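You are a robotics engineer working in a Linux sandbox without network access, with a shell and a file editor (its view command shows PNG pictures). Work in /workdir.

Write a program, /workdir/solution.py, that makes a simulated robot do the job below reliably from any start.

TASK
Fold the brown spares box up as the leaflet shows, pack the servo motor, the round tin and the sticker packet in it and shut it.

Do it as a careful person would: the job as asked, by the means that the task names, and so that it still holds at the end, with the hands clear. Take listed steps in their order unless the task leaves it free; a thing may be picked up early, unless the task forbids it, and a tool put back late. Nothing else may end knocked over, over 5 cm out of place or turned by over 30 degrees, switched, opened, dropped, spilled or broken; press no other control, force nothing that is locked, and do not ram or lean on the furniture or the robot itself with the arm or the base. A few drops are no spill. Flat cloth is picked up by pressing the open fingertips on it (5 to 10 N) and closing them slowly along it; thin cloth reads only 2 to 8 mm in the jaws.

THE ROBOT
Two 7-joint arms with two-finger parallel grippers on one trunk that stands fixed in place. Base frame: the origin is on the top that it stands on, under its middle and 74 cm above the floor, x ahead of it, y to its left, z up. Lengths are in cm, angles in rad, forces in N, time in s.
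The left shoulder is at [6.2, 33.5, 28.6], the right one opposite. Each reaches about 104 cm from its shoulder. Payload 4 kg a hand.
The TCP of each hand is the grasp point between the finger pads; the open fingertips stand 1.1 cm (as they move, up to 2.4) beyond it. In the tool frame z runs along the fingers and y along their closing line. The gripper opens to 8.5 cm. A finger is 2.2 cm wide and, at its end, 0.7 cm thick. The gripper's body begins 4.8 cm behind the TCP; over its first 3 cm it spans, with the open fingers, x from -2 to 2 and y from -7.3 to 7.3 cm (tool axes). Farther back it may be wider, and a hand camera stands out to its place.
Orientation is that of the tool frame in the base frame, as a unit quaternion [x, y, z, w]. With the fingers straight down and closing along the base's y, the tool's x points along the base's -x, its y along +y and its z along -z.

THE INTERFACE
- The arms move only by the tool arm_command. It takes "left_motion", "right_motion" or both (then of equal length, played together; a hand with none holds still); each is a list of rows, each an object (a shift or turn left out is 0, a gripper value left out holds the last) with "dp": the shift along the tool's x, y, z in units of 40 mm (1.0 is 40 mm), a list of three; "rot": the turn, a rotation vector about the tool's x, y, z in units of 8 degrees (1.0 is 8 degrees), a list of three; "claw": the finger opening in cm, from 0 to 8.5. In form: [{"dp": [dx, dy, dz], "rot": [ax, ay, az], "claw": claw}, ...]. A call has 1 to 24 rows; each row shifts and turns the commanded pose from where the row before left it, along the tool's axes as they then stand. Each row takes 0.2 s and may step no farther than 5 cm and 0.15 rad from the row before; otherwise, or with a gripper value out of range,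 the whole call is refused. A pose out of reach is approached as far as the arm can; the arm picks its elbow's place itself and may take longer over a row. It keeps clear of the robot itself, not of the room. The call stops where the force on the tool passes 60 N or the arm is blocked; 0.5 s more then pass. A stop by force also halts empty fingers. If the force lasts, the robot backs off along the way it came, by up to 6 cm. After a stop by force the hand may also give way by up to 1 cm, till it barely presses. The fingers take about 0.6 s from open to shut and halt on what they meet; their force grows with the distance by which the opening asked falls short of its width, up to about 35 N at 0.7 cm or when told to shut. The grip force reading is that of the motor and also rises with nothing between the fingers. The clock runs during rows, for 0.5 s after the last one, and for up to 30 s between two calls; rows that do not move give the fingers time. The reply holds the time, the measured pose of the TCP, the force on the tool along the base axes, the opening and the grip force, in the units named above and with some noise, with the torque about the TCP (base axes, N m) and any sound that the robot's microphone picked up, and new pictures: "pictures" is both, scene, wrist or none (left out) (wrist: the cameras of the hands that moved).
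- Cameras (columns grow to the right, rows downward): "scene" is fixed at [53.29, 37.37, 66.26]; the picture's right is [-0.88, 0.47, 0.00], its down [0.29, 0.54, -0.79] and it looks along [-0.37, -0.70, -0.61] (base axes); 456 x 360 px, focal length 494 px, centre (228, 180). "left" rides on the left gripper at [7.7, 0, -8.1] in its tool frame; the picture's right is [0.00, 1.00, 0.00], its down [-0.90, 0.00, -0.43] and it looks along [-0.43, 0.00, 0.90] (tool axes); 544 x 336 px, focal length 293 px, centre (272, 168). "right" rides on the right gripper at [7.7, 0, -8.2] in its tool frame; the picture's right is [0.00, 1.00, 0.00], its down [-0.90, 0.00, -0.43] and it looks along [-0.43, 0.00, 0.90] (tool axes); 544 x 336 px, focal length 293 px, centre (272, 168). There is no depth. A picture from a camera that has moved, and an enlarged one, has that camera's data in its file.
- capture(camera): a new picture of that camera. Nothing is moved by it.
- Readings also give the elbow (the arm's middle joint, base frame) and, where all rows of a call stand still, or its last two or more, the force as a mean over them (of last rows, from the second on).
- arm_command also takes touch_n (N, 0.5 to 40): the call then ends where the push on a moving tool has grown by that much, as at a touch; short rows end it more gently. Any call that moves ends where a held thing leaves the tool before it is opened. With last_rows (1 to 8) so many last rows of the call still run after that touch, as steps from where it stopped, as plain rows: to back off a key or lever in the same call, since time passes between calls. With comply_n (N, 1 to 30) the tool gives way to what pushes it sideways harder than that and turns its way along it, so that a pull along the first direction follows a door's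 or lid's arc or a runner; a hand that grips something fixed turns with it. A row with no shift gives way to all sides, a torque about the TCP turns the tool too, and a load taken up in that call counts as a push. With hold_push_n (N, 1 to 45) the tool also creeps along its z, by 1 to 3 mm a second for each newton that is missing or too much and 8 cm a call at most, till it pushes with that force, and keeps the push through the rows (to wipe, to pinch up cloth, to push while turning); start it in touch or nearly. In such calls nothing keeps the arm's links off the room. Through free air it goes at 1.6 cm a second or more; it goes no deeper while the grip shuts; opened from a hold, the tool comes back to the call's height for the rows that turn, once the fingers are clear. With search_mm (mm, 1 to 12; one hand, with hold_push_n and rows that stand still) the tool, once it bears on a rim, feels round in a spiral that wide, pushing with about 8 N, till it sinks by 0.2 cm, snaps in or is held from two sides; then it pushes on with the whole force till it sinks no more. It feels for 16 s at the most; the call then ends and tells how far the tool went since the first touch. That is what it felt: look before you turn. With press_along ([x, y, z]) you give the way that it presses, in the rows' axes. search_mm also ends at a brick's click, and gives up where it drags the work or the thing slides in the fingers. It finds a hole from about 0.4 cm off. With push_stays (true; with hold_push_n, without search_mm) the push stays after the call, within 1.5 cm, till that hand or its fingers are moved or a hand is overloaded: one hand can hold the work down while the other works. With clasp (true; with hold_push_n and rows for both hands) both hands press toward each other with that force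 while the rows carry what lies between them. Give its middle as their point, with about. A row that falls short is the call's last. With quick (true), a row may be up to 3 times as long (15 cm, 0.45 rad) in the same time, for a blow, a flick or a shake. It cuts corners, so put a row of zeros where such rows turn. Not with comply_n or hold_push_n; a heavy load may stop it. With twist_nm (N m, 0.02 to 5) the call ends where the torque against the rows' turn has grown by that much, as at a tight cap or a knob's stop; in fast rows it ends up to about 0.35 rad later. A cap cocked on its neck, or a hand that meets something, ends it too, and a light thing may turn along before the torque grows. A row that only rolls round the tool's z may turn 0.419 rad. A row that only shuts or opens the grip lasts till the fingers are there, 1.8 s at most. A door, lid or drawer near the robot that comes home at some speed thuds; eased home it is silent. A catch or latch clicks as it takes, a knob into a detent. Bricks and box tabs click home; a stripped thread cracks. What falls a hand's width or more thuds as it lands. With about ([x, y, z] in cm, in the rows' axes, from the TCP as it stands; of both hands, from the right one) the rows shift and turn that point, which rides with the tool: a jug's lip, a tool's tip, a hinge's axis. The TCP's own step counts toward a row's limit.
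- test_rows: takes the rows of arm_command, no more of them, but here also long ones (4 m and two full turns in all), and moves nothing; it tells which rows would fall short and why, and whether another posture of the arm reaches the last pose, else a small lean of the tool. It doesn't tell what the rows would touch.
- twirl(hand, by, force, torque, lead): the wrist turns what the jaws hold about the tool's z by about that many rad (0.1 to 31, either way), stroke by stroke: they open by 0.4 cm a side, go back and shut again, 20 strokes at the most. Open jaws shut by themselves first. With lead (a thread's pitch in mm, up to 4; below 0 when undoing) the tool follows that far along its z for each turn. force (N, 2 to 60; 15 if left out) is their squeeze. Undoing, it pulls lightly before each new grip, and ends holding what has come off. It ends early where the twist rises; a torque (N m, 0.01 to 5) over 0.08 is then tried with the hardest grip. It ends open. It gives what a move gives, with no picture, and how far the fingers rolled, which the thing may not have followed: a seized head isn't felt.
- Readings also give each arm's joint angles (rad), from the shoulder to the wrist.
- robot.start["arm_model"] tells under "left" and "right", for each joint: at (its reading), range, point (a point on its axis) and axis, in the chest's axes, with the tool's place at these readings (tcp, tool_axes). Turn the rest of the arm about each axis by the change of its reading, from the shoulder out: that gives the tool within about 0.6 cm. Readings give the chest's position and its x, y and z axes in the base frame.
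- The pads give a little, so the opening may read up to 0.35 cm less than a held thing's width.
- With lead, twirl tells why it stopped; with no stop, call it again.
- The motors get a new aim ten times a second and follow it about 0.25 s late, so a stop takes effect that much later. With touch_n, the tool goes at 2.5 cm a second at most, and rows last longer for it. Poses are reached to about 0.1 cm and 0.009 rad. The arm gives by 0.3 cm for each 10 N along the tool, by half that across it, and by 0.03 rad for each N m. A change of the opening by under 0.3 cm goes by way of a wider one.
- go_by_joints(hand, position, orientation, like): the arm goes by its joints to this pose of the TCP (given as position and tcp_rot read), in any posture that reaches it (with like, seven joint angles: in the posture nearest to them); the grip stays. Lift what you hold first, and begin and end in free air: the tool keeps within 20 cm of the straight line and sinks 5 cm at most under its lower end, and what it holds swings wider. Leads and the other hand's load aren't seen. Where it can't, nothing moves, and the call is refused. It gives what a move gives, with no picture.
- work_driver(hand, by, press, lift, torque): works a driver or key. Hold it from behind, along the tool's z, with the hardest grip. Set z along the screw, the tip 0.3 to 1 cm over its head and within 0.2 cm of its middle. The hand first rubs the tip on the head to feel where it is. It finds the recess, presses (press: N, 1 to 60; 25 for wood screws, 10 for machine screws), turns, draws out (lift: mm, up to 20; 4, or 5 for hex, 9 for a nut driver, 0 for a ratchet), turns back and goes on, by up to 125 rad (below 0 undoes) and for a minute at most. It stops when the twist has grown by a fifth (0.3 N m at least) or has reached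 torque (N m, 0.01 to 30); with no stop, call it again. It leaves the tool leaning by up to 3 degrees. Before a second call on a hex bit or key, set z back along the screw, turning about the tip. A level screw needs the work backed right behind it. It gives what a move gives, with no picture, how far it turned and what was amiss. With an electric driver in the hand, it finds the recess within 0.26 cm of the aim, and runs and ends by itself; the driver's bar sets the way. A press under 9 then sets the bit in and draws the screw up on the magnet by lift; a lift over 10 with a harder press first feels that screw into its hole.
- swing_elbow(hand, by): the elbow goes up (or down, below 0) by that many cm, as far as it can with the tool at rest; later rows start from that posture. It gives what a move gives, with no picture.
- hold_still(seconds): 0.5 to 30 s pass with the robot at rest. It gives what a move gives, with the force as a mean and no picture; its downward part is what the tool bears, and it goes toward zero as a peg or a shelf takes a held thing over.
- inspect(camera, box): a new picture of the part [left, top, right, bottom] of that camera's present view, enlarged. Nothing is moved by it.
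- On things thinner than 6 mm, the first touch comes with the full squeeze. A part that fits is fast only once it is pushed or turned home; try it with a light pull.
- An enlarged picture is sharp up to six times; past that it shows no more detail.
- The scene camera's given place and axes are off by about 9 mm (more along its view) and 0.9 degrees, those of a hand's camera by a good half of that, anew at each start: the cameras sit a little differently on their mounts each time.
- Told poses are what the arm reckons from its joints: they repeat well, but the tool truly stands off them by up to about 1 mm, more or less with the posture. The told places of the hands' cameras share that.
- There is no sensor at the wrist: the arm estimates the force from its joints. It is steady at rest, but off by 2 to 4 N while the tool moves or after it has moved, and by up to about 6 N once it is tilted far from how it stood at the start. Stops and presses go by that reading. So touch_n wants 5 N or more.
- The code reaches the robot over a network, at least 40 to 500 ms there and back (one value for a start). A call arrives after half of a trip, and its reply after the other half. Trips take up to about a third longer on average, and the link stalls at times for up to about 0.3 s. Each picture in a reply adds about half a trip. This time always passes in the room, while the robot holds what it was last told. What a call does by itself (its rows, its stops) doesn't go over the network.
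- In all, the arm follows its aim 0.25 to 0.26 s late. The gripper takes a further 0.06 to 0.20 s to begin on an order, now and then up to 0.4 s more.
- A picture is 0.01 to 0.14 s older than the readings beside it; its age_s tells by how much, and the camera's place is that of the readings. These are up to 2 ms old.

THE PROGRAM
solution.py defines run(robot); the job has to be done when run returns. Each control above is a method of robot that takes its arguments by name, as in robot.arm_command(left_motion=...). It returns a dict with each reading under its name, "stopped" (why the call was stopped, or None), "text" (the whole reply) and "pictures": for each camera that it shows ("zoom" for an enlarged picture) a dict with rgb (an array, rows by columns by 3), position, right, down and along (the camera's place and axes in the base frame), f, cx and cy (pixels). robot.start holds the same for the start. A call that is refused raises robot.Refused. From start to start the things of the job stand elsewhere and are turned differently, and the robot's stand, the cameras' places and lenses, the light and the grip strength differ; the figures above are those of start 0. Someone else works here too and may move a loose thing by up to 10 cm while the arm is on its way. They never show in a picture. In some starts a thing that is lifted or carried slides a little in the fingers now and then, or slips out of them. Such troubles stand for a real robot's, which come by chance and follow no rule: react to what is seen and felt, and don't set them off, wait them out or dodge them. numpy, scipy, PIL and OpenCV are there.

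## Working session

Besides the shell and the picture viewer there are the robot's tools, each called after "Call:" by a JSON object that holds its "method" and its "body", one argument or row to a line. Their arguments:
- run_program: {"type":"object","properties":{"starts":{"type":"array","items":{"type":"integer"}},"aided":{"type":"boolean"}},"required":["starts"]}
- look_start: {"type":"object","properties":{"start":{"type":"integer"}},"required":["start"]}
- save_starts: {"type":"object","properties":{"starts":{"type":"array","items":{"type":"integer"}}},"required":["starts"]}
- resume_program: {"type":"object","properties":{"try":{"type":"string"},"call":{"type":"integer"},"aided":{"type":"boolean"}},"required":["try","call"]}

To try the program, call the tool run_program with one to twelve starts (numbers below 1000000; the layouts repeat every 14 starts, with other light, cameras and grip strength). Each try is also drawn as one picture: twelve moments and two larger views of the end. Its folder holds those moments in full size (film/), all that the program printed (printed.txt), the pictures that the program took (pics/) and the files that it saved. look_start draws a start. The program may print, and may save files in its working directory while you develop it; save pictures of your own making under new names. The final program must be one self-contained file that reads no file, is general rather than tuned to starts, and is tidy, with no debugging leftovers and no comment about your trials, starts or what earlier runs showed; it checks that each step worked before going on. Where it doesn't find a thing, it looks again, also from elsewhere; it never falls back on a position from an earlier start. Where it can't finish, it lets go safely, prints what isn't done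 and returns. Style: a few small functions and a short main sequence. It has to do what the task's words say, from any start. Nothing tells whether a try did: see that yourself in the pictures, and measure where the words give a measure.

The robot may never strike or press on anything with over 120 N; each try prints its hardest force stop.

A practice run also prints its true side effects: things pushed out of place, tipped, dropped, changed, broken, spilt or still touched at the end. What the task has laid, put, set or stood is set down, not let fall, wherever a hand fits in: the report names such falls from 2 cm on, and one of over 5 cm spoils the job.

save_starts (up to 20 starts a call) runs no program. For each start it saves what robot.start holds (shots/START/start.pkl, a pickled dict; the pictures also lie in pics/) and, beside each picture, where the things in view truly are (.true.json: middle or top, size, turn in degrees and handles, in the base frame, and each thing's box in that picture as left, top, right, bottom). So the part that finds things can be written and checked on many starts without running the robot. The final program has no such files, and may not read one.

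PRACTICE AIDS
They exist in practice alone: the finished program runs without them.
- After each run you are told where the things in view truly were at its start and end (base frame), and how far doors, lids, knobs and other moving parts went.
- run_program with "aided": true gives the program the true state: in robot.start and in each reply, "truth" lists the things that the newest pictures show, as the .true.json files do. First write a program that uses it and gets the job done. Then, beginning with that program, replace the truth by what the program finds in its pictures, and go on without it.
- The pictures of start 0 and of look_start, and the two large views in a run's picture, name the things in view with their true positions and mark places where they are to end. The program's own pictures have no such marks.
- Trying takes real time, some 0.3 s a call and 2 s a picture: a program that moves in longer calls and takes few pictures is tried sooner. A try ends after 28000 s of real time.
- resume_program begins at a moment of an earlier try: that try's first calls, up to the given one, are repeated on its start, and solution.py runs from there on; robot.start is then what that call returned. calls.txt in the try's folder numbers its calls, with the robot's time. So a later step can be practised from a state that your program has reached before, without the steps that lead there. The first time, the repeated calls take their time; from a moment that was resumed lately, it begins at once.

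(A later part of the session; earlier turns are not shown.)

```bash
cd /workdir; cat src/a_base.py src/b_arm.py; cat dev/data.py; cat dev/mk.sh dev/logs.sh
```

```text
"""Folds the brown spares box, packs the servo motor, the tin and the sticker packet in it and shuts it.

Lengths are in cm, angles in degrees. The box frame has its origin under the middle of the box's floor,
u toward the front wall, v along that wall and z up. A name's + or - tells its side in v.
The near arm, on whose side the box lies, works at -y; if that is the left arm, all poses are mirrored.
"""
from contextlib import suppress
from itertools import product
from typing import NamedTuple

import cv2
import numpy as np
from scipy.ndimage import gaussian_filter1d, map_coordinates
from scipy.optimize import least_squares
from scipy.spatial import KDTree
from scipy.spatial.transform import Rotation

U, V, UP = np.eye(3)
FRONT, SIDE, WALL, LID, FLAP = 7.46, 8.09, 5.31, 14.21, 4.65
UPPER_ARM, FOREARM, HAND = 42.08, 31.44, 30.95
FEET = np.array([(6, -33, 0), (0, 0, 0), (6, 33, 0)])  # of the near arm, the trunk and the far arm


class Trouble(Exception):
    """A step cannot be done."""


# ---------------------------------------------------------------- geometry

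def vec(*parts):
    return np.array(parts, float)


def cs(angle):
    return np.cos(np.radians(angle)), np.sin(np.radians(angle))


def level(azimuth):
    return vec(*cs(azimuth), 0)


def slope(angle):
    """The direction in the u-z plane that rises by this angle."""
    c, s = cs(angle)
    return vec(c, 0, s)


def azimuth_of(d):
    return np.degrees(np.arctan2(d[1], d[0]))


def turn(axis, angle):
    return Rotation.from_rotvec(np.radians(angle) * axis).as_matrix()


def hand_axes(camera, lean=0, toward=None):
    """Fingers down with the camera at this azimuth, then the wrist leant toward it, or toward another."""
    toward = camera if toward is None else toward
    return turn(level(toward + 90), lean) @ turn(UP, camera) @ np.diag([1.0, -1, -1])


def axes_from(x, z):
    return np.column_stack([x, np.cross(z, x), z])


class Way(NamedTuple):
    """A waypoint: the TCP's place, the tool's axes and the opening."""
    p: np.ndarray
    R: np.ndarray
    claw: float

    def moved(self, shift):
        return self._replace(p=self.p + shift)

    def wrist(self):
        return self.back(HAND).p

    def back(self, distance):
        return self.moved(-distance * self.R[:, 2])

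    def above(self, height):
        return self.moved(UP * max(0, height - self.p[2]))

    def opened(self, claw):
        return self._replace(claw=claw)

    def mirrored(self, flip):
        return Way(self.p * flip, self.R * np.outer(flip, flip), self.claw)


def tip_way(p, R, claw=0, at=(0, 0, 0)):
    """The waypoint that puts a point of the tool, measured from between the fingertips, on p."""
    reach = 5.7 * np.sqrt(1 - (claw / 11.4 - 0.11) ** 2) - 3.305
    return Way(np.asarray(p, float) - R @ (np.asarray(at) + reach * UP), R, claw)


class Frame:
    """Where the box lies on the table."""

    def __init__(self, x, y, azimuth):
        self.pose = vec(x, y, azimuth)
        self.origin, self.azimuth, self.R = vec(x, y, 0), azimuth, turn(UP, azimuth)

    def point(self, p):
        return self.origin + self.shift(p)

    def shift(self, d):
        return np.asarray(d, float) @ self.R.T

    def local(self, p):
        return (p - self.origin) @ self.R

    def moved(self, d):
        return Frame(*self.point(d)[:2], self.azimuth)

    def toward(self, other, share):
        return Frame(*self.pose + share * (other.pose - self.pose))

    def way(self, p, R, claw=0, at=(0, 0, 0)):
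        return tip_way(self.point(p), self.R @ R, claw, at)

    def tcp_way(self, p, R, claw=0):
        return Way(self.point(p), self.R @ R, claw)


ORIGIN = Frame(0, 0, 0)


# ---------------------------------------------------------------- arms

class Arm:
    """One arm with its hand and camera; aim is the pose last commanded."""

    def __init__(self, robot, name, side):
        self.robot, self.name, self.side = robot, name, side
        self.shoulder = vec(6, 33 * side, 28.58)
        self.flip = vec(1, side if name == "left" else -side, 1)
        self.mount = np.zeros(6)
        self.clicks = 0
        self.call("hold_still", seconds=0.5)
        self.aim = self.pose

    def call(self, control, **arguments):
        try:
            reply = getattr(self.robot, control)(**arguments)
        except self.robot.Refused as refusal:
            raise Trouble(f"a move of the {self.name} arm was refused: {refusal}") from refusal
        self.note(reply)
        return reply

    def note(self, reply):
        axes = Rotation.from_quat(reply[self.name + "_tcp_rot"]).as_matrix()
        self.pose = Way(vec(*reply[self.name + "_position"]), axes, reply[self.name + "_opening"]).mirrored(self.flip)
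        self.clicks += reply["text"].count("click")

    def settle(self):
        self.aim = self.pose.opened(self.aim.claw)

    def spare_reach(self, wrists):
        """How much nearer to the shoulder or farther from it the wrist could be."""
        span = np.linalg.norm(wrists - self.shoulder, axis=-1)
        return np.minimum(span - 24.4, UPPER_ARM + FOREARM - 0.2 - span)

    def elbow_up(self, wrists):
        """The upper arm's heading and pitch and the elbow's bend that put the wrist there, in rad."""
        x, y, z = np.moveaxis(wrists - self.shoulder, -1, 0)
        span = np.clip(np.linalg.norm([x, y, z], axis=0), 12, UPPER_ARM + FOREARM - 0.1)
        rise = np.arccos((UPPER_ARM ** 2 + span ** 2 - FOREARM ** 2) / (2 * UPPER_ARM * span))
        elbow = np.arccos((span ** 2 - UPPER_ARM ** 2 - FOREARM ** 2) / (2 * UPPER_ARM * FOREARM))
        return np.arctan2(y, x), np.arctan2(np.hypot(x, y), z) - rise, elbow

    def upper_arm(self, wrists):
        """The middle of the upper arm."""
        heading, pitch, _ = self.elbow_up(wrists)
        direction = np.sin(pitch) * np.cos(heading), np.sin(pitch) * np.sin(heading), np.cos(pitch)
        return self.shoulder + UPPER_ARM / 2 * np.stack(direction, -1)

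    def posture(self, way):
        """The joint angles for a waypoint with the elbow up."""
        heading, pitch, elbow = self.elbow_up(way.wrist())
        forearm = Rotation.from_euler("ZY", [heading, pitch + elbow])
        roll, bend, spin = (forearm.inv() * Rotation.from_matrix(way.R * vec(-1, -1, 1))).as_euler("ZYZ")
        return vec(-self.side * heading, pitch, 0, elbow, self.side * roll, bend, self.side * spin)

    def jump(self, way):
        """Goes by the joints through free air, which also sets the elbow up again."""
        p, R, _ = way.mirrored(self.flip)
        reply = self.call("go_by_joints", hand=self.name, position=p.tolist(),
                          orientation=Rotation.from_matrix(R).as_quat().tolist(), like=self.posture(way).tolist())
        self.settle()
        if reply["stopped"]:
            raise Trouble(f"the {self.name} arm was {reply['stopped']}")

    def rows(self, ways):
        ways = [way.mirrored(self.flip) for way in (self.aim, *ways)]
        return [{"dp": ((b.p - a.p) @ a.R / 4).tolist(),
                 "rot": (Rotation.from_matrix(a.R.T @ b.R).as_rotvec(degrees=True) / 8).tolist(),
                 "claw": float(np.clip(b.claw, 0, 8.5))} for a, b in zip(ways, ways[1:])]

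    def run(self, ways, **options):
        """Sends one row for each waypoint. Returns why the call stopped, or None."""
        reply = self.call("arm_command", **{self.name + "_motion": self.rows(ways)}, **options)
        self.aim = ways[-1]
        if "out of reach" in reply["text"] and np.linalg.norm(self.pose.p - self.aim.p) > 1:
            self.settle()
            raise Trouble(f"a pose is out of the {self.name} arm's reach")
        return reply["stopped"]

    def go(self, *path, step=2.0, swing=0.12, holding=False, **options):
        """Moves through the waypoints. Returns False if a thing being held was lost on the way."""
        ways = subdivide(self.aim, path, step, swing)
        while ways:
            stopped = self.run(ways[:24], **options)
            if not stopped:
                ways = ways[24:]
                continue
            self.settle()
            if "held thing left" not in stopped:
                raise Trouble(f"a move was {stopped}")
            if holding:
                return False
            row = int(stopped.split("row ")[1].split()[0])
            ways = subdivide(self.aim, ways[row - 1:], 4.5, 0.145)
        return True

    def grip(self, claw, rows=3):
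        self.go(*[self.aim.opened(claw)] * rows)
        return self.pose.claw

    def holds_card(self):
        return 0.08 < self.pose.claw < 0.5

    def touch(self, direction, depth, force=6):
        """Feels along a direction. Returns whether it met something."""
        start = self.aim
        ways = subdivide(start, [start.moved(direction * depth)], max(0.25, depth / 23), 0.1)
        stopped = self.run(ways, touch_n=force)
        if stopped:
            self.aim = start.moved(direction * ((self.pose.p - start.p) @ direction))
        return bool(stopped)

    def press(self, force, stay=True, rows=5):
        down = -UP @ self.aim.R * self.flip
        self.go(*[self.aim] * rows, hold_push_n=force, push_stays=stay, press_along=down.tolist())
        self.settle()

    def rise(self, height=16):
        self.go(self.aim.above(height), step=3)

    def enter(self, way, height=18):
        """From free air to over the waypoint and down on it."""
        self.jump(way.above(height))
        self.go(way.above(height), way, step=3)

    def let_go(self, wider=1.2):
        """Sets down what the hand carries, opens it and draws it back."""
        self.settle()
        if self.aim.claw == 0 and self.pose.claw > 1.5:
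            self.touch(-UP, self.pose.p[2] - 1, 5)
        self.grip(min(self.pose.claw + wider, 8.5))
        self.go(self.aim.back(6), self.aim.back(6).above(16))

    def wait(self, seconds):
        self.call("hold_still", seconds=seconds)

    def stand_at(self, post):
        if np.linalg.norm(self.pose.p - post.p) > 1:
            self.jump(post)
            self.grip(8.5)

    def view(self, post=None):
        """A picture from where the hand is, or from this waypoint."""
        if post:
            self.stand_at(post)
        return View(self.robot.capture(camera=self.name)["pictures"][self.name], self.mount, self.flip)


def subdivide(start, path, step, swing, least=1):
    """Waypoints along the path that lie no more than step cm and swing rad apart."""
    ways = []
    for end in path:
        shift, spin = end.p - start.p, Rotation.from_matrix(start.R.T @ end.R).as_rotvec()
        count = max(least, int(np.ceil(max(np.linalg.norm(shift) / step, np.linalg.norm(spin) / swing))))
        for share in np.arange(1, count + 1) / count:
            ways.append(Way(start.p + share * shift, start.R @ Rotation.from_rotvec(share * spin).as_matrix(), end.claw))
        start = end
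    return ways


def go_together(arms, ends):
    """Moves both hands in step, each to its waypoint."""
    count = max(len(subdivide(arm.aim, [end], 2, 0.1)) for arm, end in zip(arms, ends))
    motions = {arm.name + "_motion": arm.rows(subdivide(arm.aim, [end], 2, 0.1, count)) for arm, end in zip(arms, ends)}
    reply = arms[0].call("arm_command", **motions)
    for arm, end in zip(arms, ends):
        arm.note(reply)
        arm.aim = arm.pose.opened(end.claw) if reply["stopped"] else end
    if reply["stopped"] and "held thing left" not in reply["stopped"]:
        raise Trouble(f"the arms were {reply['stopped']}")


import glob,json,re,pickle,time,os,numpy as np
from PIL import Image
exec(''.join(open(f).read() for f in sorted(glob.glob('/workdir/src/[a-f]_*.py'))))
np.set_printoptions(precision=1,suppress=True,linewidth=200)
BOX={0:(29.2,-21.8,13),1:(25.2,-27.7,20),2:(30.6,-19,12),3:(34.7,-20.5,1),4:(28.8,-22.8,8),5:(26.9,-21.1,-8),6:(26.9,-28.7,4),7:(29,-25.6,27),8:(19.9,16.3,50),9:(25.9,-15.9,16),10:(26.1,-20.7,16),11:(28.2,-26.9,17),12:(29.9,-25.9,-30),13:(30.7,-26.9,19)}
def load(p):
    j=json.load(open(p.replace('.png','.json'))); j={k:(np.array(v) if isinstance(v,list) else v) for k,v in j.items()}; j['rgb']=np.array(Image.open(p).convert('RGB')); return j
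def starts():
    out={}
    for d in sorted(glob.glob('/workdir/shots/*')):
        out[int(os.path.basename(d))]=list(pickle.load(open(d+'/start.pkl','rb'))['pictures'].values())
    return out
def surveys():
    out={}
    for d in sorted(glob.glob('/workdir/runs/0[4-9]*')):
        s=int(d.split('start')[1]); f=[p for p in sorted(glob.glob(d+'/pics/0[0-3]*.png')) if '000_' not in p][:6]
        if len(f)==6 and [os.path.basename(p)[:3] for p in f]==['012','016','020','024','028','032']: out[s]=f
    return out
def survey_views(s,files,cal=True):
    flip=vec(1,-1 if s%14==8 else 1,1); m={'left':np.zeros(6),'right':np.zeros(6)}
    W=[View(load(p),m['left' if 'left' in p else 'right'],flip) for p in files]
    b=Frame(*(vec(*BOX[s%14])*vec(1,flip[1],flip[1])))
    if cal: b=fit_card(W,b,dict(FLAT),(10,6,3,2,2),list(m.values()))[0]
    return W,b
#!/bin/bash
cd /workdir; cat "$@" > solution.py; python3 -m py_compile solution.py
#!/bin/bash
# logs.sh N : logs of the newest N runs
cd /workdir/runs; for d in $(ls -d [0-9]* | tail -${1:-1}); do echo "== $d"; cut -c1-${2:-220} $d/log.txt | awk '{printf "%s | ",$0}END{print ""}'; done
```

```bash
cd /workdir; cat src/d_fold.py; cat src/z_log.py
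```

```text
# ---------------------------------------------------------------- folding the tray

def hold_down(arm, box, u, v, camera, lean, toward=None):
    """Presses the card on the table with the shut fingers till the hand is moved again."""
    R = hand_axes(camera, lean, toward)
    lowest = -np.sign(R[2].round(2)) * vec(1.1, 0.7, 0)
    arm.enter(box.way((u, v, 1.3), R, 0, lowest))
    if not arm.touch(-UP, 2):
        raise Trouble("no table under the hand that holds the card down")
    arm.press(16)


def pinch(arm, what):
    arm.grip(0)
    if not arm.holds_card():
        raise Trouble(f"the {arm.name} hand did not get hold of {what}")


def drag_card(arm, box, goal, flat):
    """Slides the card toward the goal under the open fingertips, a little too far since they slip and give."""
    places = [(u, 8.2, 1) for u in (-10, -4.5, -2, 2)] if flat else [(-2, 0, 1), (3, 0, 1)]
    at = next((place for place in places if box.point(place)[0] > 19), places[-1])
    arm.enter(box.way(at, hand_axes(0), 7.5))
    arm.touch(-UP, 2)
    arm.press(9, stay=False, rows=3)
    shift, twist = goal.point(at) - box.point(at), goal.azimuth - box.azimuth
    end = Way(arm.aim.p + 1.08 * shift + np.clip(shift / 2, -0.2, 0.2),
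              turn(UP, 1.03 * twist + np.clip(1.5 * twist, -3.2, 3.2)) @ arm.aim.R, 7.5)
    arm.go(end, step=1.5, swing=0.05, hold_push_n=9)
    arm.settle()
    arm.rise()


def peel_side(arm, box):
    """Feels for the side's edge on the table and lifts it by friction along its arc."""
    out = arm.side * V
    arm.enter(box.way(out * (SIDE + WALL + 0.9) + UP, hand_axes(90 * arm.side), 0, (-1.1, 0, 0)))
    arm.touch(-UP, 2, 5)
    if not arm.touch(box.shift(-out), 2):
        return arm.rise()
    arc = []
    for angle in np.linspace(0, 62, 9):
        (c, s), bite = cs(angle), np.interp(angle, (0, 60), (0.55, 0.3))
        arc.append(arm.pose.opened(0).moved(box.shift(out * ((WALL - bite) * c - WALL) + UP * (WALL - bite / 2) * s)))
    arm.go(*arc, step=0.8)


def fold_side(arm, holder, box, angle_now):
    """Folds the side on this arm's hand well past upright, so that it springs back to upright."""
    def at(v, z, lean):
        return box.way((0, arm.side * (SIDE + v), z), hand_axes(90 * arm.side, lean), 0, (-1.1, 0, 0))

    hold_down(holder, box, 0, 4 * holder.side, 90 * holder.side, 20)
    if angle_now < 22:
        peel_side(arm, box)
    else:
        arm.enter(at(6.5, 6, 10))
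    over = [at(4.3 * c + 0.1 * s, 0.1 + 4.3 * s - 0.1 * c, 8) for c, s in map(cs, (105, 120, 130, 140, 148))]
    arm.go(at(5.8, 4.7, 10), at(5.8, 1.7, 32), step=1.5)
    arm.go(at(3, 1.9, 32), at(1.5, 2.9, 25), at(0.1, 3.8, 15), *over, step=0.8)
    arm.wait(20)
    arm.go(over[1], at(0.1, 3.8, 15), at(3, 4.5, 10), at(3, 14, 10), step=1.5)
    holder.rise()


def sweep_ear(arm, box, end, side, camera, lean=0):
    """Sweeps an ear (end: 1 front, -1 back) round its upright crease with one finger of the open hand."""
    across, along = vec(-0.766, -0.643), vec(0.643, -0.766)
    path = []
    for angle, radius, claw in ((-31, 5.3, 8.5), (-15, 5.3, 8), (0, 5.3, 7), (16, 5.3, 5.5), (33, 5.3, 4), (50, 5.3, 4), (70, 3.9, 4),
                                (90, 4.4, 4), (108, 4.6, 4), (125, 4.6, 4), (140, 4.6, 4), (150, 4.6, 4), (160, 4.6, 4)):
        c, s = cs(angle)
        p = vec(7.21, 8.2) + radius * vec(c, -s) + 0.1 * vec(s, c) + (1.1 if angle > 50 else -1.1) * along
        p += across * (claw / 2 + (0.7 if angle > 140 else 0))
        R = hand_axes(camera, lean * np.interp(angle, (33, 50, 70), (1, 0.65, 0)))
        path.append(box.way((end * p[0], side * p[1], 0.7), R, claw))
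    arm.enter(path[0], 15)
    arm.go(*path[1:], step=1.2)
    arm.wait(6)
    arm.go(*path[-2:5:-1])
    arm.rise()


def fold_back_ear(arm, holder, box):
    hold_down(holder, box, 5, 4.5 * holder.side, 90 * holder.side, 22)
    sweep_ear(arm, box, -1, arm.side, -90 - 40 * arm.side, 0 if arm.side > 0 else 20)
    holder.rise()


def fold_front_ear(far, near, box, side):
    hold_down(far, box, -10.5, 0, 180, 20, 160)
    sweep_ear(near, box, 1, side, -50 * side)
    far.rise()


def straighten_sides(arms, box):
    """Pushes the sides, which the sweeps have splayed, upright from both hands at once."""
    def beside(arm, v):
        return box.way((1.5, arm.side * v, 4), hand_axes(90 * arm.side, 20), 0, (-1.1, 0, 0))

    for arm in arms:
        arm.enter(beside(arm, 11))
    go_together(arms, [beside(arm, 9) for arm in arms])
    go_together(arms, [beside(arm, 8) for arm in arms])
    arms[0].wait(2)
    go_together(arms, [beside(arm, 11) for arm in arms])
    go_together(arms, [beside(arm, 13).above(16) for arm in arms])


def crease_front(arm, holder, box):
    """Takes the inner wall from the side, where it overhangs the table, and creases it and the front wall."""
    def fork(wall, curl, aside=45, tilt=0, claw=0, depth=2.6, gap=0):
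        out, (c, s) = slope(wall + curl), cs(aside)
        R = turn(out, -tilt) @ axes_from(-out * s - V * c, V * s - out * c)
        under = -np.sign(R[:, 1] @ slope(wall + curl + 90))
        edge = vec(FRONT, -7.7, 0.1) + WALL * slope(wall) + 0.49 * slope(wall + curl / 4) + (3.4 if aside > 65 else 4) * out
        return box.way(edge, R, claw, (0, under * (claw / 2 - gap), -depth))

    hold_down(holder, box, -4.5, 0.5, 180, 14, 150)
    arm.enter(fork(0, 0, 85, 36, 4.5, -2, 1.5))
    arm.go(fork(0, 0, 85, 36, 4.5, 2.3, 1), fork(10, 4, 85, 30, 3.5, 2.3, 0.1), fork(22, 8, 72, 26, 3, 2.3, 0.1),
           fork(32, 12, 60, 15, 2, 2.3, 0.1), fork(32, 22, 48, 0, 1.2, gap=0.4), step=1, swing=0.1)
    pinch(arm, "the inner wall")
    arm.go(*[fork(wall, curl) for wall, curl in ((30, 45), (28, 65), (27, 82), (27, 100))], step=1, swing=0.1)
    arm.wait(3)
    arm.go(*[fork(wall, curl) for wall, curl in ((42, 76), (60, 56), (76, 44))], step=1, swing=0.1)
    arm.go(fork(60, 45, claw=2.5, gap=1.2), fork(45, 45, claw=3.5, gap=1.7), fork(45, 45, claw=3.5, depth=-4, gap=1.7),
           step=1, swing=0.1)
    arm.rise(18)
    holder.rise()


def tuck_front(arm, holder, box):
    """The front finger sets the front wall upright while the rear one rolls the inner wall down over the ears."""
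    def jaw(u, z, claw=4.5):
        return box.way((u + claw / 2, -2, z), hand_axes(-90, 25), claw)

    hold_down(holder, box, -4.5, 0.5, 180, 14, 150)
    arm.enter(jaw(15, 7.6))
    arm.go(jaw(12.5, 8), jaw(10, 8.7), jaw(8.5, 8.7), jaw(7.1, 8.4), jaw(6.1, 7.95), jaw(5.5, 7.3), jaw(5.2, 6.3),
           jaw(4.9, 5.5), jaw(4.3, 5.2), jaw(3.5, 5.1), jaw(3.9, 4.5, 4), jaw(4.4, 3.8, 3.5), jaw(5, 3.1, 2.9),
           jaw(5.7, 2.5, 2), jaw(6.3, 2.1, 1.3), jaw(7.4, 2.1, 0), step=0.6)
    if not 0.3 < arm.grip(0) < 1:
        raise Trouble("the inner wall did not roll over the ears")
    holder.rise()


def seat_front(far, near, box):
    """Presses the wall's top down and eases the pinch, so that the inner wall slides down till its tabs click home."""
    far.enter(box.way((7.2, 4.5, 7.2), hand_axes(0)))
    far.touch(-UP, 3, 5)
    for force, claw in ((24, 1.3), (12, 0), (30, 1.3), (12, 0), (34, 1.3), (8, 0), (40, 1.3), (12, 0)):
        far.press(force)
        near.grip(claw)
        if far.clicks + near.clicks:
            break
    else:
        raise Trouble("the front wall's tabs did not click home")
    far.rise()
    near.grip(3)
    near.rise()


def lock_front(far, near, box):
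    tuck_front(near, far, box)
    seat_front(far, near, box)


# ---------------------------------------------------------------- folding the lid

def lid_point(wall, lid, r, v=0, inward=0):
    """The point r along the lid, with the back wall and the lid folded by these angles."""
    return (vec(-FRONT, v, 0.1) + WALL * slope(180 - wall) + r * slope(180 - wall - lid)
            + inward * slope(90 - wall - lid))


def lid_grip(arm, box, claw, lift=0, forward=0):
    """The waypoint for pinching the upright lid from above, across the flap's crease."""
    return box.way((forward - FRONT, 4 * arm.side, 18.2 + lift), hand_axes(90 * arm.side, 27)).opened(claw)


def raise_back_wall(far, near, box, wall_now):
    """Tips the tray on its front edge, takes the lid with the near hand and lowers the tray in front of it."""
    def lift(tilt):
        return 2 * FRONT * cs(tilt)[1]

    def tipped(tilt, claw=0):
        R = turn(V, tilt)
        p = vec(-FRONT, 0, lift(tilt) + 0.02 * min(tilt, 10)) + R @ vec(FRONT + 2, 8.1, 4.3)
        return box.tcp_way(p, R @ hand_axes(180, 22), claw)

    def catch(lean, claw, deeper=0):
        c, s = cs(lean)
        return lid_grip(near, box, claw, lift(59) + 18.2 * (s - 1) + 0.15 - deeper, -18.2 * c)

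    near.jump(box.tcp_way((-5, -20, 36), hand_axes(-90, 27)))
    far.enter(tipped(0, 3.5))
    pinch(far, "the side")
    far.go(*map(tipped, (10, 20, 35, 50, 59)), step=1.5, swing=0.1)
    leans = 90 + (wall_now - 32.5) * vec(1, 0.6, 0.12)
    near.go(catch(leans[0], 8.5, 0.7).back(9))
    near.go(catch(leans[0], 8.5, 0.7), catch(leans[1], 6.5, 0.5), catch(leans[2], 3), catch(90, 1.5), step=1.5)
    near.grip(0)
    tilt = 59
    while tilt > 26 and near.holds_card():
        tilt -= 8.5
        go_together((far, near), (tipped(tilt), lid_grip(near, box, 0, lift(tilt) + 0.35)))
    if not near.holds_card():
        near.let_go(7)
        pinch(far, "the side")
        far.go(*map(tipped, np.linspace(tilt, 0, 6)), step=1.5, swing=0.1)
        raise Trouble("the lid did not stay in the near hand")
    far.grip(3.5)
    far.go(far.aim.back(6), far.aim.moved(box.shift((6, 8, 14))))
    near.go(lid_grip(near, box, 0), step=1)


def fold_wing(arm, box):
    """Sweeps the wing on this arm's side far inward, while the other hand holds the lid upright."""
    path = []
    for angle, radius in ((-35, 4.2), (0, 3.7), (25, 3.7), (50, 3.7), (75, 3.8), (90, 3.9), (105, 2.8), (120, 3.6),
                          (138, 3.7), (163, 3.7)):
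        c, s = cs(angle)
        u, v = radius * s - 0.1 * c + (1.1 if angle > 90 else -1.1), radius * c + 0.1 * s + 0.45
        path.append(box.way((u - FRONT, arm.side * (7.72 + v), 14), hand_axes(0, 45, 75 * arm.side)))
    arm.jump(path[0].moved(box.shift((14, 6 * arm.side, 10))))
    arm.go(path[0].moved(box.shift((0, 4.5 * arm.side, 3))), path[0], step=3)
    arm.go(*path[1:], step=1)
    arm.wait(8)
    arm.go(path[-1].moved(box.shift((4, 0, 0))), path[-1].moved(box.shift((10, 8 * arm.side, 8))))


def hand_lid_over(giver, taker, box):
    grip = lid_grip(taker, box, 3)
    taker.jump(grip.back(11).moved(box.shift(4 * taker.side * V)))
    taker.go(grip.back(11), grip)
    pinch(taker, "the lid")
    giver.grip(2.5)
    giver.go(giver.aim.back(10), giver.aim.back(10).moved(box.shift((8, 6 * giver.side, 0))))


def fold_flap(far, near, box):
    """With the flap in the far hand, lays the lid back and bends the flap forward."""
    def flap(wall, angle, claw=0):
        out, (c, s) = slope(180 - wall - angle), cs(np.interp(angle, (0, 60), (22, 27)))
        return box.way(lid_point(wall, 0, LID, 2) + 1.5 * out, axes_from(V * c - out * s, -out * c - V * s)).opened(claw)

    hold_down(near, box, 2, -1, 0, 20, -40)
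    far.grip(1.2)
    far.go(lid_grip(far, box, 1.2), flap(90, 0, 1.2), step=1)
    pinch(far, "the flap")
    far.go(*[flap(*angles) for angles in ((80, 15), (70, 32), (62, 50), (54, 66), (44, 82), (37, 95), (32, 105))],
            step=1.5, swing=0.1)
    far.wait(4)
    far.go(flap(32, 85), flap(32, 65), step=1.5)
    far.grip(3)
    far.go(far.aim.back(8), far.aim.back(8).moved(box.shift((0, 3, 5))), step=1.5)
    near.rise()


def corner_way(box, p, pitch=0, claw=8.5, aside=0):
    """The far hand astride the lid and its flap, with the rear pad's lower corner on p."""
    R = turn(V, pitch) @ hand_axes(90, 20 + 15 * aside)
    return box.way(p + (2.3 + 3 * aside) * V, R, claw, (1.1, -np.sign(R[0, 1]) * claw / 2, 0))


def shut_lid(far, near, box, wall_now):
    """Swings the lid over against the near hand, then tucks the flap in against that hand set behind the box."""
    def on_lid(rise, short=3.4):
        return lid_point(90, 90 - rise, LID - short, 0, -0.1)

    def tuck(rise, flap):
        span = lid_point(90, 90 - rise, LID) + 3 * slope(rise - flap) + 0.1 * slope(rise - flap + 90) - on_lid(rise)
        return corner_way(box, on_lid(rise), np.degrees(np.arctan2(-span[2], span[0])), np.linalg.norm(span))

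    front_stop = box.way((7.7, 0, 2.5), hand_axes(0, 45), 7.5, (-1.1, 0, 0))
    near.enter(front_stop.moved(box.shift(2 * U)), 14)
    near.go(front_stop, step=1)
    far.enter(corner_way(box, lid_point(wall_now, 0, 14.3) - vec(2, 0, 2.2), aside=1), 24)
    far.go(*[corner_way(box, lid_point(wall, 0, 14.3) - vec(0.1, 0, 2.1), aside=np.interp(wall, (66, 90), (1, 0.2)))
              for wall in np.linspace(wall_now, 90, 7)], step=1)
    far.go(*[corner_way(box, on_lid(*place)) for place in ((82, 2.4), (72, 2.7), (60, 3.1), (50, 3.4))], step=1)
    near.go(front_stop.moved(box.shift((4, -4, 0))), front_stop.moved(box.shift((4, -20, 10))))
    far.go(corner_way(box, on_lid(40), 5), corner_way(box, on_lid(32), 8), step=1)
    back_stop = box.way((-7.7, -1.5, 3.2), hand_axes(180), 7.5, (-1.1, 0, 0))
    near.jump(back_stop.moved(box.shift((0, -13, 14))))
    near.go(*[back_stop.moved(box.shift(d)) for d in ((-2, -5, 8), (-1.3, 0, 1), (0, 0, 0))])
    far.go(corner_way(box, on_lid(25), 8, 7), *[tuck(*angles) for angles in (
        (25, 70), (25, 85), (25, 97), (25, 108), (21, 108), (17, 106), (13, 100))], step=0.7, swing=0.06)
    far.grip(5.2)
    far.go(*[corner_way(box, on_lid(rise), pitch, 5.2) for rise, pitch in ((13, 10), (13, 0), (6, -4), (0, -6))],
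            step=0.7, swing=0.06)
    far.wait(3)
    far.rise()
    near.go(back_stop.moved(box.shift((-1.3, 0, 1))), back_stop.moved(box.shift((-1, -6, 12))))




import pickle, traceback
np.set_printoptions(precision=1, suppress=True, linewidth=200)
_log=open('log.txt','w'); _print=print
def print(*a):
    _log.write(' '.join(str(x) for x in a)+'\n'); _log.flush()
    if a and str(a[0]).startswith(('Not done','The box','Traceback')): _print(*a)
NAMES={'right side':'side+','left side':'side-','right front ear':'front ear+','left front ear':'front ear-','right back ear':'back ear+','left back ear':'back ear-','front wall':'front wall','wall top':'wall top','inner wall':'inner wall','back wall':'back wall','lid':'lid','right lid wing':'wing+','left lid wing':'wing-','lid flap':'flap'}
ABBR={'side+':'S+','side-':'S-','front ear+':'FE+','front ear-':'FE-','back ear+':'BE+','back ear-':'BE-','front wall':'FW','wall top':'WT','inner wall':'IW','back wall':'BW','lid':'LID','wing+':'W+','wing-':'W-','flap':'FL'}
TRUE={}; COUNT=[0]; FLIP=[1]
_ai=Arm.__init__
def _init(s,*a): _ai(s,*a); FLIP[0]=s.flip[1]
Arm.__init__=_init
def truefold():
    return {(v if FLIP[0]>0 else v.translate(str.maketrans('+-','-+'))):TRUE[k]['now'] for k,v in NAMES.items() if k in TRUE}
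class Spy:
    def __init__(s,robot): s.r=robot; s.start=robot.start; s.Refused=robot.Refused
    def __getattr__(s,name):
        def f(**kw):
            COUNT[0]+=1
            try: r=getattr(s.r,name)(**kw)
            except s.Refused as e: COUNT[0]-=1; print('refused',name,str(e)[:200]); raise
            for x in r.get('truth') or []: TRUE[x['name'].replace('brown spares box ','')]=x
            if r.get('stopped') and 'as much as was asked' not in r['stopped'] and not DRAG: print(f'[{COUNT[0]}]','lost' if 'held thing left' in r['stopped'] else r['stopped'][:100])
            for l in r['text'].split('\n'):
                if l.startswith('heard') or 'out of reach' in l: print(f'[{COUNT[0]}]',l[:150])
            for h in ('left','right'):
                if h+'_ft_force' in r and np.linalg.norm(r[h+"_ft_force"])>42: print(f'[{COUNT[0]}] F',h,np.round(r[h+'_ft_force']),np.array(r[h+'_position']))
            return r
        return f
_measure=measure_card
def measure_card(views,box,fold,creases):
    r=_measure(views,box,fold,creases)
    tf=truefold()
    print(f'[{COUNT[0]}]',r[0].pose,f'q{r[2]:.2f}',*[f'{ABBR[k]}={r[1][k]:.0f}'+(f'({tf[k]:.0f})' if k in tf else '') for k in creases])
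    pickle.dump(dict(pics=[v.picture for v in views],flip=FLIP[0],mounts=[v.mount.copy() for v in views],box=box.pose,fold=dict(fold),creases=creases,got=(r[0].pose,r[1],r[2]),true=tf),open(f'v{COUNT[0]:03d}_look.pkl','wb'))
    return r
_cal=Job.calibrate
def calibrate(job,*a):
    try: return _cal(job,*a)
    finally: print(f'[{COUNT[0]}] cal',job.box.pose,*[str(a.mount.round(1)) for a in job.arms])
Job.calibrate=calibrate
def _wrap(name,find):
    def f(view):
        t=find(view)
        if sys._getframe(1).f_code.co_name in('find_thing','take'):
            print(f'[{COUNT[0]}]',name[:9],t.centre[:2],f'{t.azimuth:.0f} d{t.doubt:.1f}')
            pickle.dump(dict(pics=[view.picture],flip=FLIP[0],mounts=[view.mount.copy()]),open(f'v{COUNT[0]:03d}_thing.pkl','wb'))
        return t
    return f
import sys
for _k in KINDS: KINDS[_k]=KINDS[_k]._replace(find=_wrap(_k,KINDS[_k].find))
_ct=clear_table
def clear_table(job,busy):
    print('room',job.room.edge.pose,job.room.leaflet and job.room.leaflet.pose,*[f'{k[:3]}{t.centre[:2]}' for k,t in job.things.items()]); print(*dict.fromkeys(str(s.pose) for s in job.sites.values())); _ct(job,busy)
_dc=drag_card
DRAG=[]
def drag_card(arm,box,goal,flat):
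    print('drag'); DRAG.append(1)
    try: _dc(arm,box,goal,flat)
    finally: DRAG.clear()
_lg=Job.let_go
def let_go(job): print(f'[{COUNT[0]}] LETGO',sys.exc_info()[1]); _lg(job)
Job.let_go=let_go
_run=run
def run(robot):
    try: _run(Spy(robot))
    except Exception: print(traceback.format_exc())
```

```bash
cd /workdir; cat src/c_see.py
```

```text
# ---------------------------------------------------------------- the card's shape

def mirrored(*half):
    return list(half) + [(r, -w) for r, w in reversed(half)]


EAR = [(0, 0.2), (5.9, 0.2), (5.9, 4.15), (4, 5.13), (0, 5.13)]
WING = [(0, 0.3), (1.7, 1.2), (3.3, 3.2), (4.6, 5.6), (4.6, 12.05), (0, 13.95)]
# name: (parent, crease's place in the parent, direction in the parent, outline as (from the crease, along it))
PANELS = {"front wall": ("floor", (FRONT, 0), (1, 0), mirrored((0, 8.2), (WALL, 8.2))),
          "wall top": ("front wall", (WALL, 0), (1, 0), mirrored((0, 8.0), (0.49, 8.0))),
          "inner wall": ("wall top", (0.49, 0), (1, 0), mirrored((0, 7.85), (5.1, 7.6))),
          "back wall": ("floor", (-FRONT, 0), (-1, 0), mirrored((0, 8.2), (WALL, 8.2))),
          "lid": ("back wall", (WALL, 0), (1, 0), mirrored((0, 7.72), (LID, 7.72))),
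          "flap": ("lid", (LID, 0), (1, 0), mirrored((0, 7.4), (FLAP, 6.1)))}
for mark, sign in (("+", 1), ("-", -1)):
    PANELS["side" + mark] = ("floor", (0, sign * SIDE), (0, sign), mirrored((0, 7.21), (WALL, 7.21)))
    PANELS["front ear" + mark] = ("side" + mark, (0, 7.21), (0, 1), EAR)
    PANELS["back ear" + mark] = ("side" + mark, (0, -7.21), (0, -1), EAR)
    PANELS["wing" + mark] = ("lid", (0, sign * 7.72), (0, sign), WING)


def panels(fold):
    """The outlines of the card's panels in the box frame, with each crease at its angle in fold."""
    frames = {"floor": (0.1 * UP, U, V, UP)}
    outlines = {"floor": vec(*[(u, v, 0.1) for u, v in mirrored((-FRONT, SIDE), (FRONT, SIDE))])}
    for name, (parent, (r, w), (ahead, aside), outline) in PANELS.items():
        origin, out, along, inside = frames[parent]
        origin = origin + r * out + w * along
        out, along = ahead * out + aside * along, along if ahead else out
        c, s = cs(fold[name])
        out, inside = c * out + s * inside, c * inside - s * out
        frames[name] = origin, out, along, inside
        outlines[name] = origin + np.array(outline) @ np.array([out, along])
    return outlines


def dots_on(corners):
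    """Weights of the corners that give dots along an outline, and the outline's direction at each."""
    unit, dots, directions = np.eye(len(corners)), [], []
    for a, b in zip(unit, np.roll(unit, -1, 0)):
        length = np.linalg.norm((b - a) @ corners)
        count = int(length / 0.7) + 1
        dots += [a + (b - a) * (k + 0.5) / count for k in range(count)]
        directions += [(b - a) / length] * count
    return np.array([dots, directions])


FLAT = dict.fromkeys(PANELS, 0.0)
DOTS = {name: dots_on(corners) for name, corners in panels(FLAT).items()}


def edge_dots(box, outlines):
    dots, directions = np.concatenate([DOTS[name] @ corners for name, corners in outlines.items()], axis=1)
    return box.point(dots), box.shift(directions)


# ---------------------------------------------------------------- seeing

CELL = 0.125
GRID = np.dstack(np.meshgrid(np.arange(4, 68, CELL), np.arange(-66, 10, CELL), 0.0))
BOARD, BOARD_SLOPE = (8.7, 21, 27.5), slope(122.3)  # the leaflet's half depth, half width and height


class View:
    """A picture with its camera's place, corrected by the mount's error (shift and turn in the camera's axes)."""

    def __init__(self, picture, mount, flip=1):
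        self.picture, self.mount = picture, mount
        self.place = vec(*picture["position"]) * flip
        self.axes = (vec(*(picture[name] for name in ("right", "down", "along"))) * flip).T
        logs = np.log(cv2.GaussianBlur(picture["rgb"].astype(np.float32), (0, 0), 0.7) + 6)
        self.light = logs.mean(2)
        tint = logs[..., :2] - logs[..., 1:]
        greyish = (np.abs(tint).max(2) < 0.16) & (self.light > 4)
        self.red, self.yellow = np.moveaxis(tint - np.median(tint[greyish], axis=0), 2, 0)
        self.brown = np.clip(np.minimum(self.red + self.yellow, 3 * self.yellow) / 0.45, 0, 1)
        self.pale = self.light - 2 * np.maximum(np.hypot(self.red, self.yellow) - 0.1, 0)

    def project(self, points):
        seen = ((points - self.place) @ self.axes - self.mount[:3]) @ turn(self.mount[3:], 1)
        centre = vec(self.picture["cx"], self.picture["cy"]) - 0.5
        return centre + self.picture["f"] * seen[..., :2] / np.maximum(seen[..., 2:], 1)

    def from_above(self, image, z, outside=0):
        """The image as it would lie on the table's grid at this height."""
        pixels = np.float32(np.clip(self.project(GRID + z * UP), -9, 9999))
        return cv2.remap(np.float32(image), pixels, None, cv2.INTER_LINEAR, borderValue=outside)

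    def cover(self, box, outlines):
        """The pixels that the card would cover."""
        image = np.zeros(self.brown.shape, np.uint8)
        for corners in outlines.values():
            cv2.fillPoly(image, [np.int32(8 * self.project(box.point(corners)))], 1, shift=3)
        return image

    def across(self, dots, directions):
        """The pixels of dots on an edge, and the edge's normals there."""
        pixels = self.project(dots)
        along = self.project(dots + 0.1 * directions) - pixels
        return pixels, along[:, ::-1] * (1, -1) / (np.linalg.norm(along, axis=1, keepdims=True) + 1e-9)


def sample(image, pixels, outside=np.nan):
    return map_coordinates(image, [pixels[..., 1], pixels[..., 0]], output=float, order=1, cval=outside)


def profiles(image, pixels, normals, offsets):
    return sample(image, pixels[:, None] + normals[:, None] * np.reshape(offsets, (-1, 1)))


def search(score, around, spread, step):
    """The frame with the best score within this spread of another's x, y and azimuth, and that score."""
    xs, ys, azimuths = (middle + np.arange(-half, half + by / 2, by) for middle, half, by in zip(around.pose, spread, step))
    places = np.array([(x, y, 0) for x in xs for y in ys])
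    scores = np.array([score(lambda points: places[:, None] + points @ turn(UP, azimuth).T) for azimuth in azimuths])
    row, column = np.unravel_index(scores.argmax(), scores.shape)
    return Frame(*places[column, :2], azimuths[row]), scores.max()


def search_card(views, fold, around, spread):
    """The place where the most of the card's shape falls on brown."""
    spots = np.vstack([share * corners + (1 - share) * corners.mean(0)
                       for corners in panels(fold).values() for share in (0.4, 0.9)])
    evidence = [cv2.GaussianBlur(view.brown, (0, 0), 2) - 0.35 for view in views]

    def score(placed):
        return sum(sample(image, view.project(placed(spots)), 0).sum(1) for view, image in zip(views, evidence))

    return search(score, around, spread, (1.5, 1.5, 6))[0]


def match_outline(view, box, fold, reach):
    """Pairs the dots of the card's silhouette with the nearest ends of the brown within reach pixels."""
    outlines = panels(fold)
    pixels, normals = view.across(*edge_dots(box, outlines))
    side = profiles(view.cover(box, outlines), pixels, normals, (-3, 3)) @ (1, -1)
    normals = normals * np.sign(side)[:, None]
    offsets = np.arange(-reach - 3, reach + 3.1, 0.25)
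    drop = np.nan_to_num(-4 * gaussian_filter1d(profiles(view.brown, pixels, normals, offsets), 4, order=1))
    best = (drop * np.exp(-(offsets / (2 * reach + 3)) ** 2)).argmax(1)
    rim = np.abs(side) > 0.9
    found = rim & (drop[np.arange(len(best)), best] > 0.1) & (np.abs(offsets[best]) <= reach)
    return np.flatnonzero(found), (pixels + normals * offsets[best, None])[found], normals[found], rim.sum()


def fit_card(views, box, fold, reaches, mounts=()):
    """Fits the box's place, its bent creases and these mounts to the silhouettes. Also returns the share that fits."""
    prior = np.concatenate([box.pose, list(fold.values()), *mounts])
    leeway = np.concatenate([(5, 5, 10), [3 if angle else 0.02 for angle in fold.values()], [0.15] * 6 * len(mounts)])

    def unpack(step):
        pose, angles, errors = np.split(prior + step * leeway, (3, 3 + len(fold)))
        for mount, error in zip(mounts, errors.reshape(-1, 6)):
            mount[:] = error
        return Frame(*pose), dict(zip(fold, angles))

    def misses(step):
        place, angles = unpack(step)
        dots, _ = edge_dots(place, panels(angles))
        gaps = np.concatenate([((view.project(dots[which]) - pixels) * normals).sum(1)
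                               for view, (which, pixels, normals, _) in zip(views, matches)])
        return np.concatenate([gaps / (1 + (4 * gaps / reach) ** 2) ** 0.25, step])

    step = np.zeros(len(prior))
    for reach in reaches:
        matches = [match_outline(view, *unpack(step), reach) for view in views]
        step = least_squares(misses, step, method="lm", max_nfev=6 * len(prior)).x
    place, angles = unpack(step)
    share = sum(len(match[0]) for match in matches) / max(1, sum(match[3] for match in matches))
    return place, {name: angles[name] if fold[name] else 0 for name in fold}, share


def scan_crease(views, box, fold, name):
    """The angle of a crease at which the card covers the brown best and its panel's edges lie on edges."""
    def score(angle):
        outlines = panels({**fold, name: angle})
        dots = edge_dots(box, {name: outlines[name]})
        total = 0
        for view in views:
            pixels, normals = view.across(*dots)
            steps = np.abs(np.diff(profiles(view.light, pixels, normals, (-1.5, 0, 1.5)))).sum(1)
            total += np.nansum(np.minimum(steps / 0.3, 1)) + (view.brown[view.cover(box, outlines) > 0] - 0.5).sum() / 20
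        return total

    return max(range(-24, 125, 2), key=score)


def measure_card(views, box, fold, creases):
    """Fits the card near where it is expected and measures these creases afresh."""
    box, fold, share = fit_card(views, box, fold, (16, 8, 4, 2))
    for _ in creases[:2]:
        for name in creases:
            fold[name] = scan_crease(views, box, fold, name)
        box, fold, share = fit_card(views, box, fold, (8, 4, 2))
    return box, fold, share


def find_table_edge(views, box):
    """The table's edge ahead of the card, as a frame on it whose u points off the table."""
    def score(placed):
        total = 0
        for view in views:
            inner, outer = (view.project(placed(np.linspace(-35 * V, 25 * V, 41) + u * U)) for u in (-width, width))
            bare = np.maximum(sample(view.brown, inner), sample(view.brown, outer)) < 0.8
            steps = [sample(image, inner) - sample(image, outer) for image in (view.light, view.red, view.yellow)]
            total += np.linalg.norm(np.nansum(bare * np.clip(steps, -0.12, 0.12), 2), axis=0)
        return total

    edge = Frame(*box.pose + (27, 0, 0))
    for width, spread, step in ((1.2, (22, 0, 40), (1, 1, 2.5)), (0.4, (1.5, 0, 3), (0.25, 1, 0.5))):
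        edge, _ = search(score, edge, spread, step)
    return edge


def find_leaflet(views):
    """The frame under the leaflet's white board with u toward its reader, or None if it does not stand in view."""
    def border(inset):
        foot = [v * V + inset * BOARD_SLOPE for v in np.linspace(-19, 19, 12)]
        sides = [v * V + r * BOARD_SLOPE for v in (BOARD[1] - inset, inset - BOARD[1]) for r in np.linspace(2, 20, 6)]
        return BOARD[0] * U + np.array(foot + sides)

    def score(placed):
        inner, outer = placed(border(1.2 * width)), placed(border(-1.2 * width))
        steps = [sample(paper, view.project(inner)) - sample(ground, view.project(outer))
                 for view, (paper, ground) in zip(views, images)]
        foot, sides = np.split(np.nansum(np.clip(steps, -0.25, 0.25), 0), 2, axis=1)
        return np.minimum(foot.sum(1), 2 * sides.sum(1))

    board = Frame(27, 0, 0)
    for width, spread, step in ((3, (33, 45, 180), (3, 3, 12)), (1, (4, 4, 12), (1, 1, 3)), (0.4, (1, 1, 3), (0.33, 0.33, 1))):
        images = [[cv2.GaussianBlur(image, (0, 0), 2 * width)
                   for image in (cv2.dilate(view.pale, np.ones([int(7 * width) | 1] * 2)), view.light)] for view in views]
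        board, contrast = search(score, board, spread, step)
    return board if contrast > 7 else None


class Thing(NamedTuple):
    """Something to pack, as seen on the table; under a doubt of 1 the sighting is sure."""
    centre: np.ndarray
    azimuth: float
    doubt: float


def find_patch(mask, length, width):
    """The patch of a mask on the grid that is most like a rectangle of this size."""
    things = [Thing(vec(0, 0, 0), 0, np.inf)]
    for contour in cv2.findContours(np.uint8(mask), cv2.RETR_EXTERNAL, cv2.CHAIN_APPROX_SIMPLE)[0]:
        centre, sides, angle = cv2.minAreaRect(contour)
        if cv2.contourArea(contour) * CELL ** 2 > 0.2 * length * width:
            misfit = abs(max(sides) * CELL / length - 1) + abs(min(sides) * CELL / width - 1)
            things.append(Thing(GRID[0, 0] + CELL * vec(*centre, 0), angle + 90 * (sides[0] < sides[1]), misfit / 0.3))
    return min(things, key=lambda thing: thing.doubt)


def footprint(view, mask, height):
    mask = cv2.morphologyEx(np.uint8(mask), cv2.MORPH_CLOSE, np.ones((5, 5)))
    return np.minimum(view.from_above(mask, 0), view.from_above(mask, height)) > 0.5


def find_packet(view):
    return find_patch(footprint(view, (view.red < -0.3) & (view.yellow > 0), 1.8), 5.5, 3.6)


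def find_servo(view):
    """Goes by the purple label, or with more doubt by the black case."""
    purple = cv2.morphologyEx(np.uint8((view.red > 0.2) & (view.yellow < -0.35)), cv2.MORPH_CLOSE, np.ones((5, 5)))
    label = find_patch(view.from_above(purple, 2) > 0.5, 3.2, 2.1)
    case = find_patch(footprint(view, (view.light < np.median(view.light) - 0.7) & (view.brown < 0.4), 2), 4.8, 3.8)
    return label if label.doubt < 2.5 else case._replace(doubt=1.5 + case.doubt)


def find_tin(view):
    """Looks for a disc of the tin's size that is paler than what lies all round it."""
    light, pale = (view.from_above(image, 2, np.nan) for image in (view.light, view.pale))

    def shifted(image, radius, azimuth):
        return np.roll(image, np.int32(np.round(-radius / CELL * level(azimuth)[1::-1])), (0, 1))

    steps = [np.clip(shifted(pale, 1.6, azimuth) - shifted(light, 2.4, azimuth), -0.3, 0.3) for azimuth in range(0, 360, 15)]
    score = cv2.GaussianBlur(np.nan_to_num(np.mean(steps, 0) + np.min(steps, 0)), (0, 0), 1.5)
    return Thing(GRID[np.unravel_index(score.argmax(), score.shape)], 0, (0.22 / max(score.max(), 1e-6)) ** 2)
```

```bash
cd /workdir; time python3 dev/p3.py; ls runs | tail -20; ls shots
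```

```text
19 5 [-20.2  54.5] servo in l0 c3.9 round in l0 c5.6 stick>[ 26. -41.] l20 c13.0/11.1 r8.5 stick in l10 c10.7
20 6 [-20.8  62.1] servo in l0 c3.6 round in l0 c2.6 stick in l10 c20.9
23 9 [-23.2  48.6] servo in l0 c4.0 round in l15 c5.9 stick>[ 27. -38.] l30 c7.9/7.7 r13.3 stick>[ 27. -38.] l10 c7.4/7.4 r3.2 stick>[ 27. -38.] l10 c7.4/7.4 r3.2
26 12 [-25.9  58.7] servo in l0 c11.7 round>[ 26. -41.] l20 c3.4/5.7 r8.4 round in l10 c5.2 stick in l5 c23.7
28 0 [-23.5  55.1] servo in l5 c2.0 round in l0 c14.5 stick>[ 26. -41.] l20 c16.3/11.1 r8.5 stick in l10 c10.7
29 1 [-23.8  60.7] servo in l0 c4.3 round in l0 c5.7 stick in l10 c20.5
17 3 [-20.9  53. ] servo in l10 c3.4 round in l0 c9.0 stick>[ 26. -41.] l30 c11.4/11.5 r13.4 stick in l10 c10.7
18 4 [-21.5  55.7] servo in l0 c6.7 round in l0 c6.1 stick>[ 26. -41.] l20 c15.4/11.1 r8.5 stick in l10 c10.7
21 7 [-25.7  58.8] servo in l0 c5.9 round in l5 c9.6 stick>[ 26. -41.] l15 c23.4/10.9 r5.8 stick>[ 26. -41.] l10 c10.7/10.7 r3.1 stick>[ 26. -41.] l10 c10.7/10.7 r3.1
24 10 [-23.1  53.1] servo in l0 c2.8 round in l0 c12.8 stick in l15 c14.6
25 11 [-21.2  60.3] servo in l0 c5.1 round in l0 c1.5 stick>[ 26. -41.] l10 c20.9/10.7 r3.1 stick>[ 26. -41.] l10 c10.7/10.7 r3.1 stick>[ 26. -41.] l10 c10.7/10.7 r3.1
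27 13 [-23.4  60.2] servo in l0 c5.0 round in l0 c3.3 stick in l10 c20.3
42 0 [-23.6  55.1] servo in l5 c1.8 round in l0 c14.3 stick in l15 c16.1
22 8 [-50.4  -2.5] round>[ 21. -50.] l10 c4.2/2.4 r4.3 stick>[ 28. -46.] l10 c3.1/2.9 r7.2 servo in l15 c1.9 round in l10 c1.4 stick in l0 c8.3
36 8 [-50.   -2.1] round>[ 22. -50.] l10 c4.2/2.9 r5.0 stick>[ 28. -45.] l10 c3.0/2.5 r6.7 servo>[ 14. -10.] l20 c2.4/5.5 r11.2 servo in l5 c4.3 round in l5 c1.4 stick in l5 c7.3
50 8 [-51.2  -3. ] round>[ 22. -51.] l10 c4.0/3.4 r5.7 stick>[ 28. -45.] l10 c3.3/3.1 r6.7 servo>[14. -8.] l15 c3.1/5.4 r10.4 servo in l0 c1.5 round in l5 c2.4 stick in l5 c8.5
8 8 [-50.  -2.] round>[ 22. -50.] l10 c4.1/2.7 r5.0 stick>[ 28. -45.] l10 c3.1/2.5 r6.7 servo>[ 14. -10.] l20 c2.2/5.0 r11.2 servo in l5 c3.8 round in l5 c1.4 stick in l5 c7.8
30 2 [-19.9  52. ] servo in l0 c4.8 round in l5 c6.8 stick>[ 27. -38.] l25 c12.1/7.8 r11.0 stick in l10 c7.5
33 5 [-20.1  54.8] servo in l0 c4.1 round in l0 c5.5 stick>[ 26. -41.] l20 c12.9/11.1 r8.5 stick in l10 c10.7
35 7 [-25.5  58.7] servo in l0 c5.6 round in l0 c9.5 stick>[ 26. -41.] l15 c23.6/10.9 r5.8 stick>[ 26. -41.] l10 c10.7/10.7 r3.1 stick>[ 26. -41.] l10 c10.7/10.7 r3.1
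40 12 [-25.9  59.3] servo in l0 c11.9 round>[ 26. -41.] l20 c3.6/5.8 r8.4 round in l10 c5.3 stick in l5 c24.1
43 1 [-24.1  60.5] servo in l0 c4.8 round in l0 c5.7 stick in l10 c20.7
64 8 [-50.9  -3. ] round>[ 20. -50.] l10 c4.2/1.9 r3.7 stick>[ 28. -45.] l10 c3.1/3.8 r6.7 servo>[14. -8.] l15 c1.7/5.4 r10.4 servo in l0 c1.5 round in l10 c2.7 stick in l5 c8.5
055_start18
056_start18
057_start18
058_start22
059_start8
060_start22
060_start36
060_start50
060_start8
062_start8
063_start8
064_start8
065_start22
065_start30
065_start33
065_start35
065_start36
065_start40
065_start43
065_start64
0
1
10
101
102
103
104
105
106
107
108
109
11
110
111
112
113
12
120
13
2
22
3
36
4
5
50
6
64
7
78
8
9
92
real	1m10.862s
user	1m10.766s
sys	0m0.505s
```

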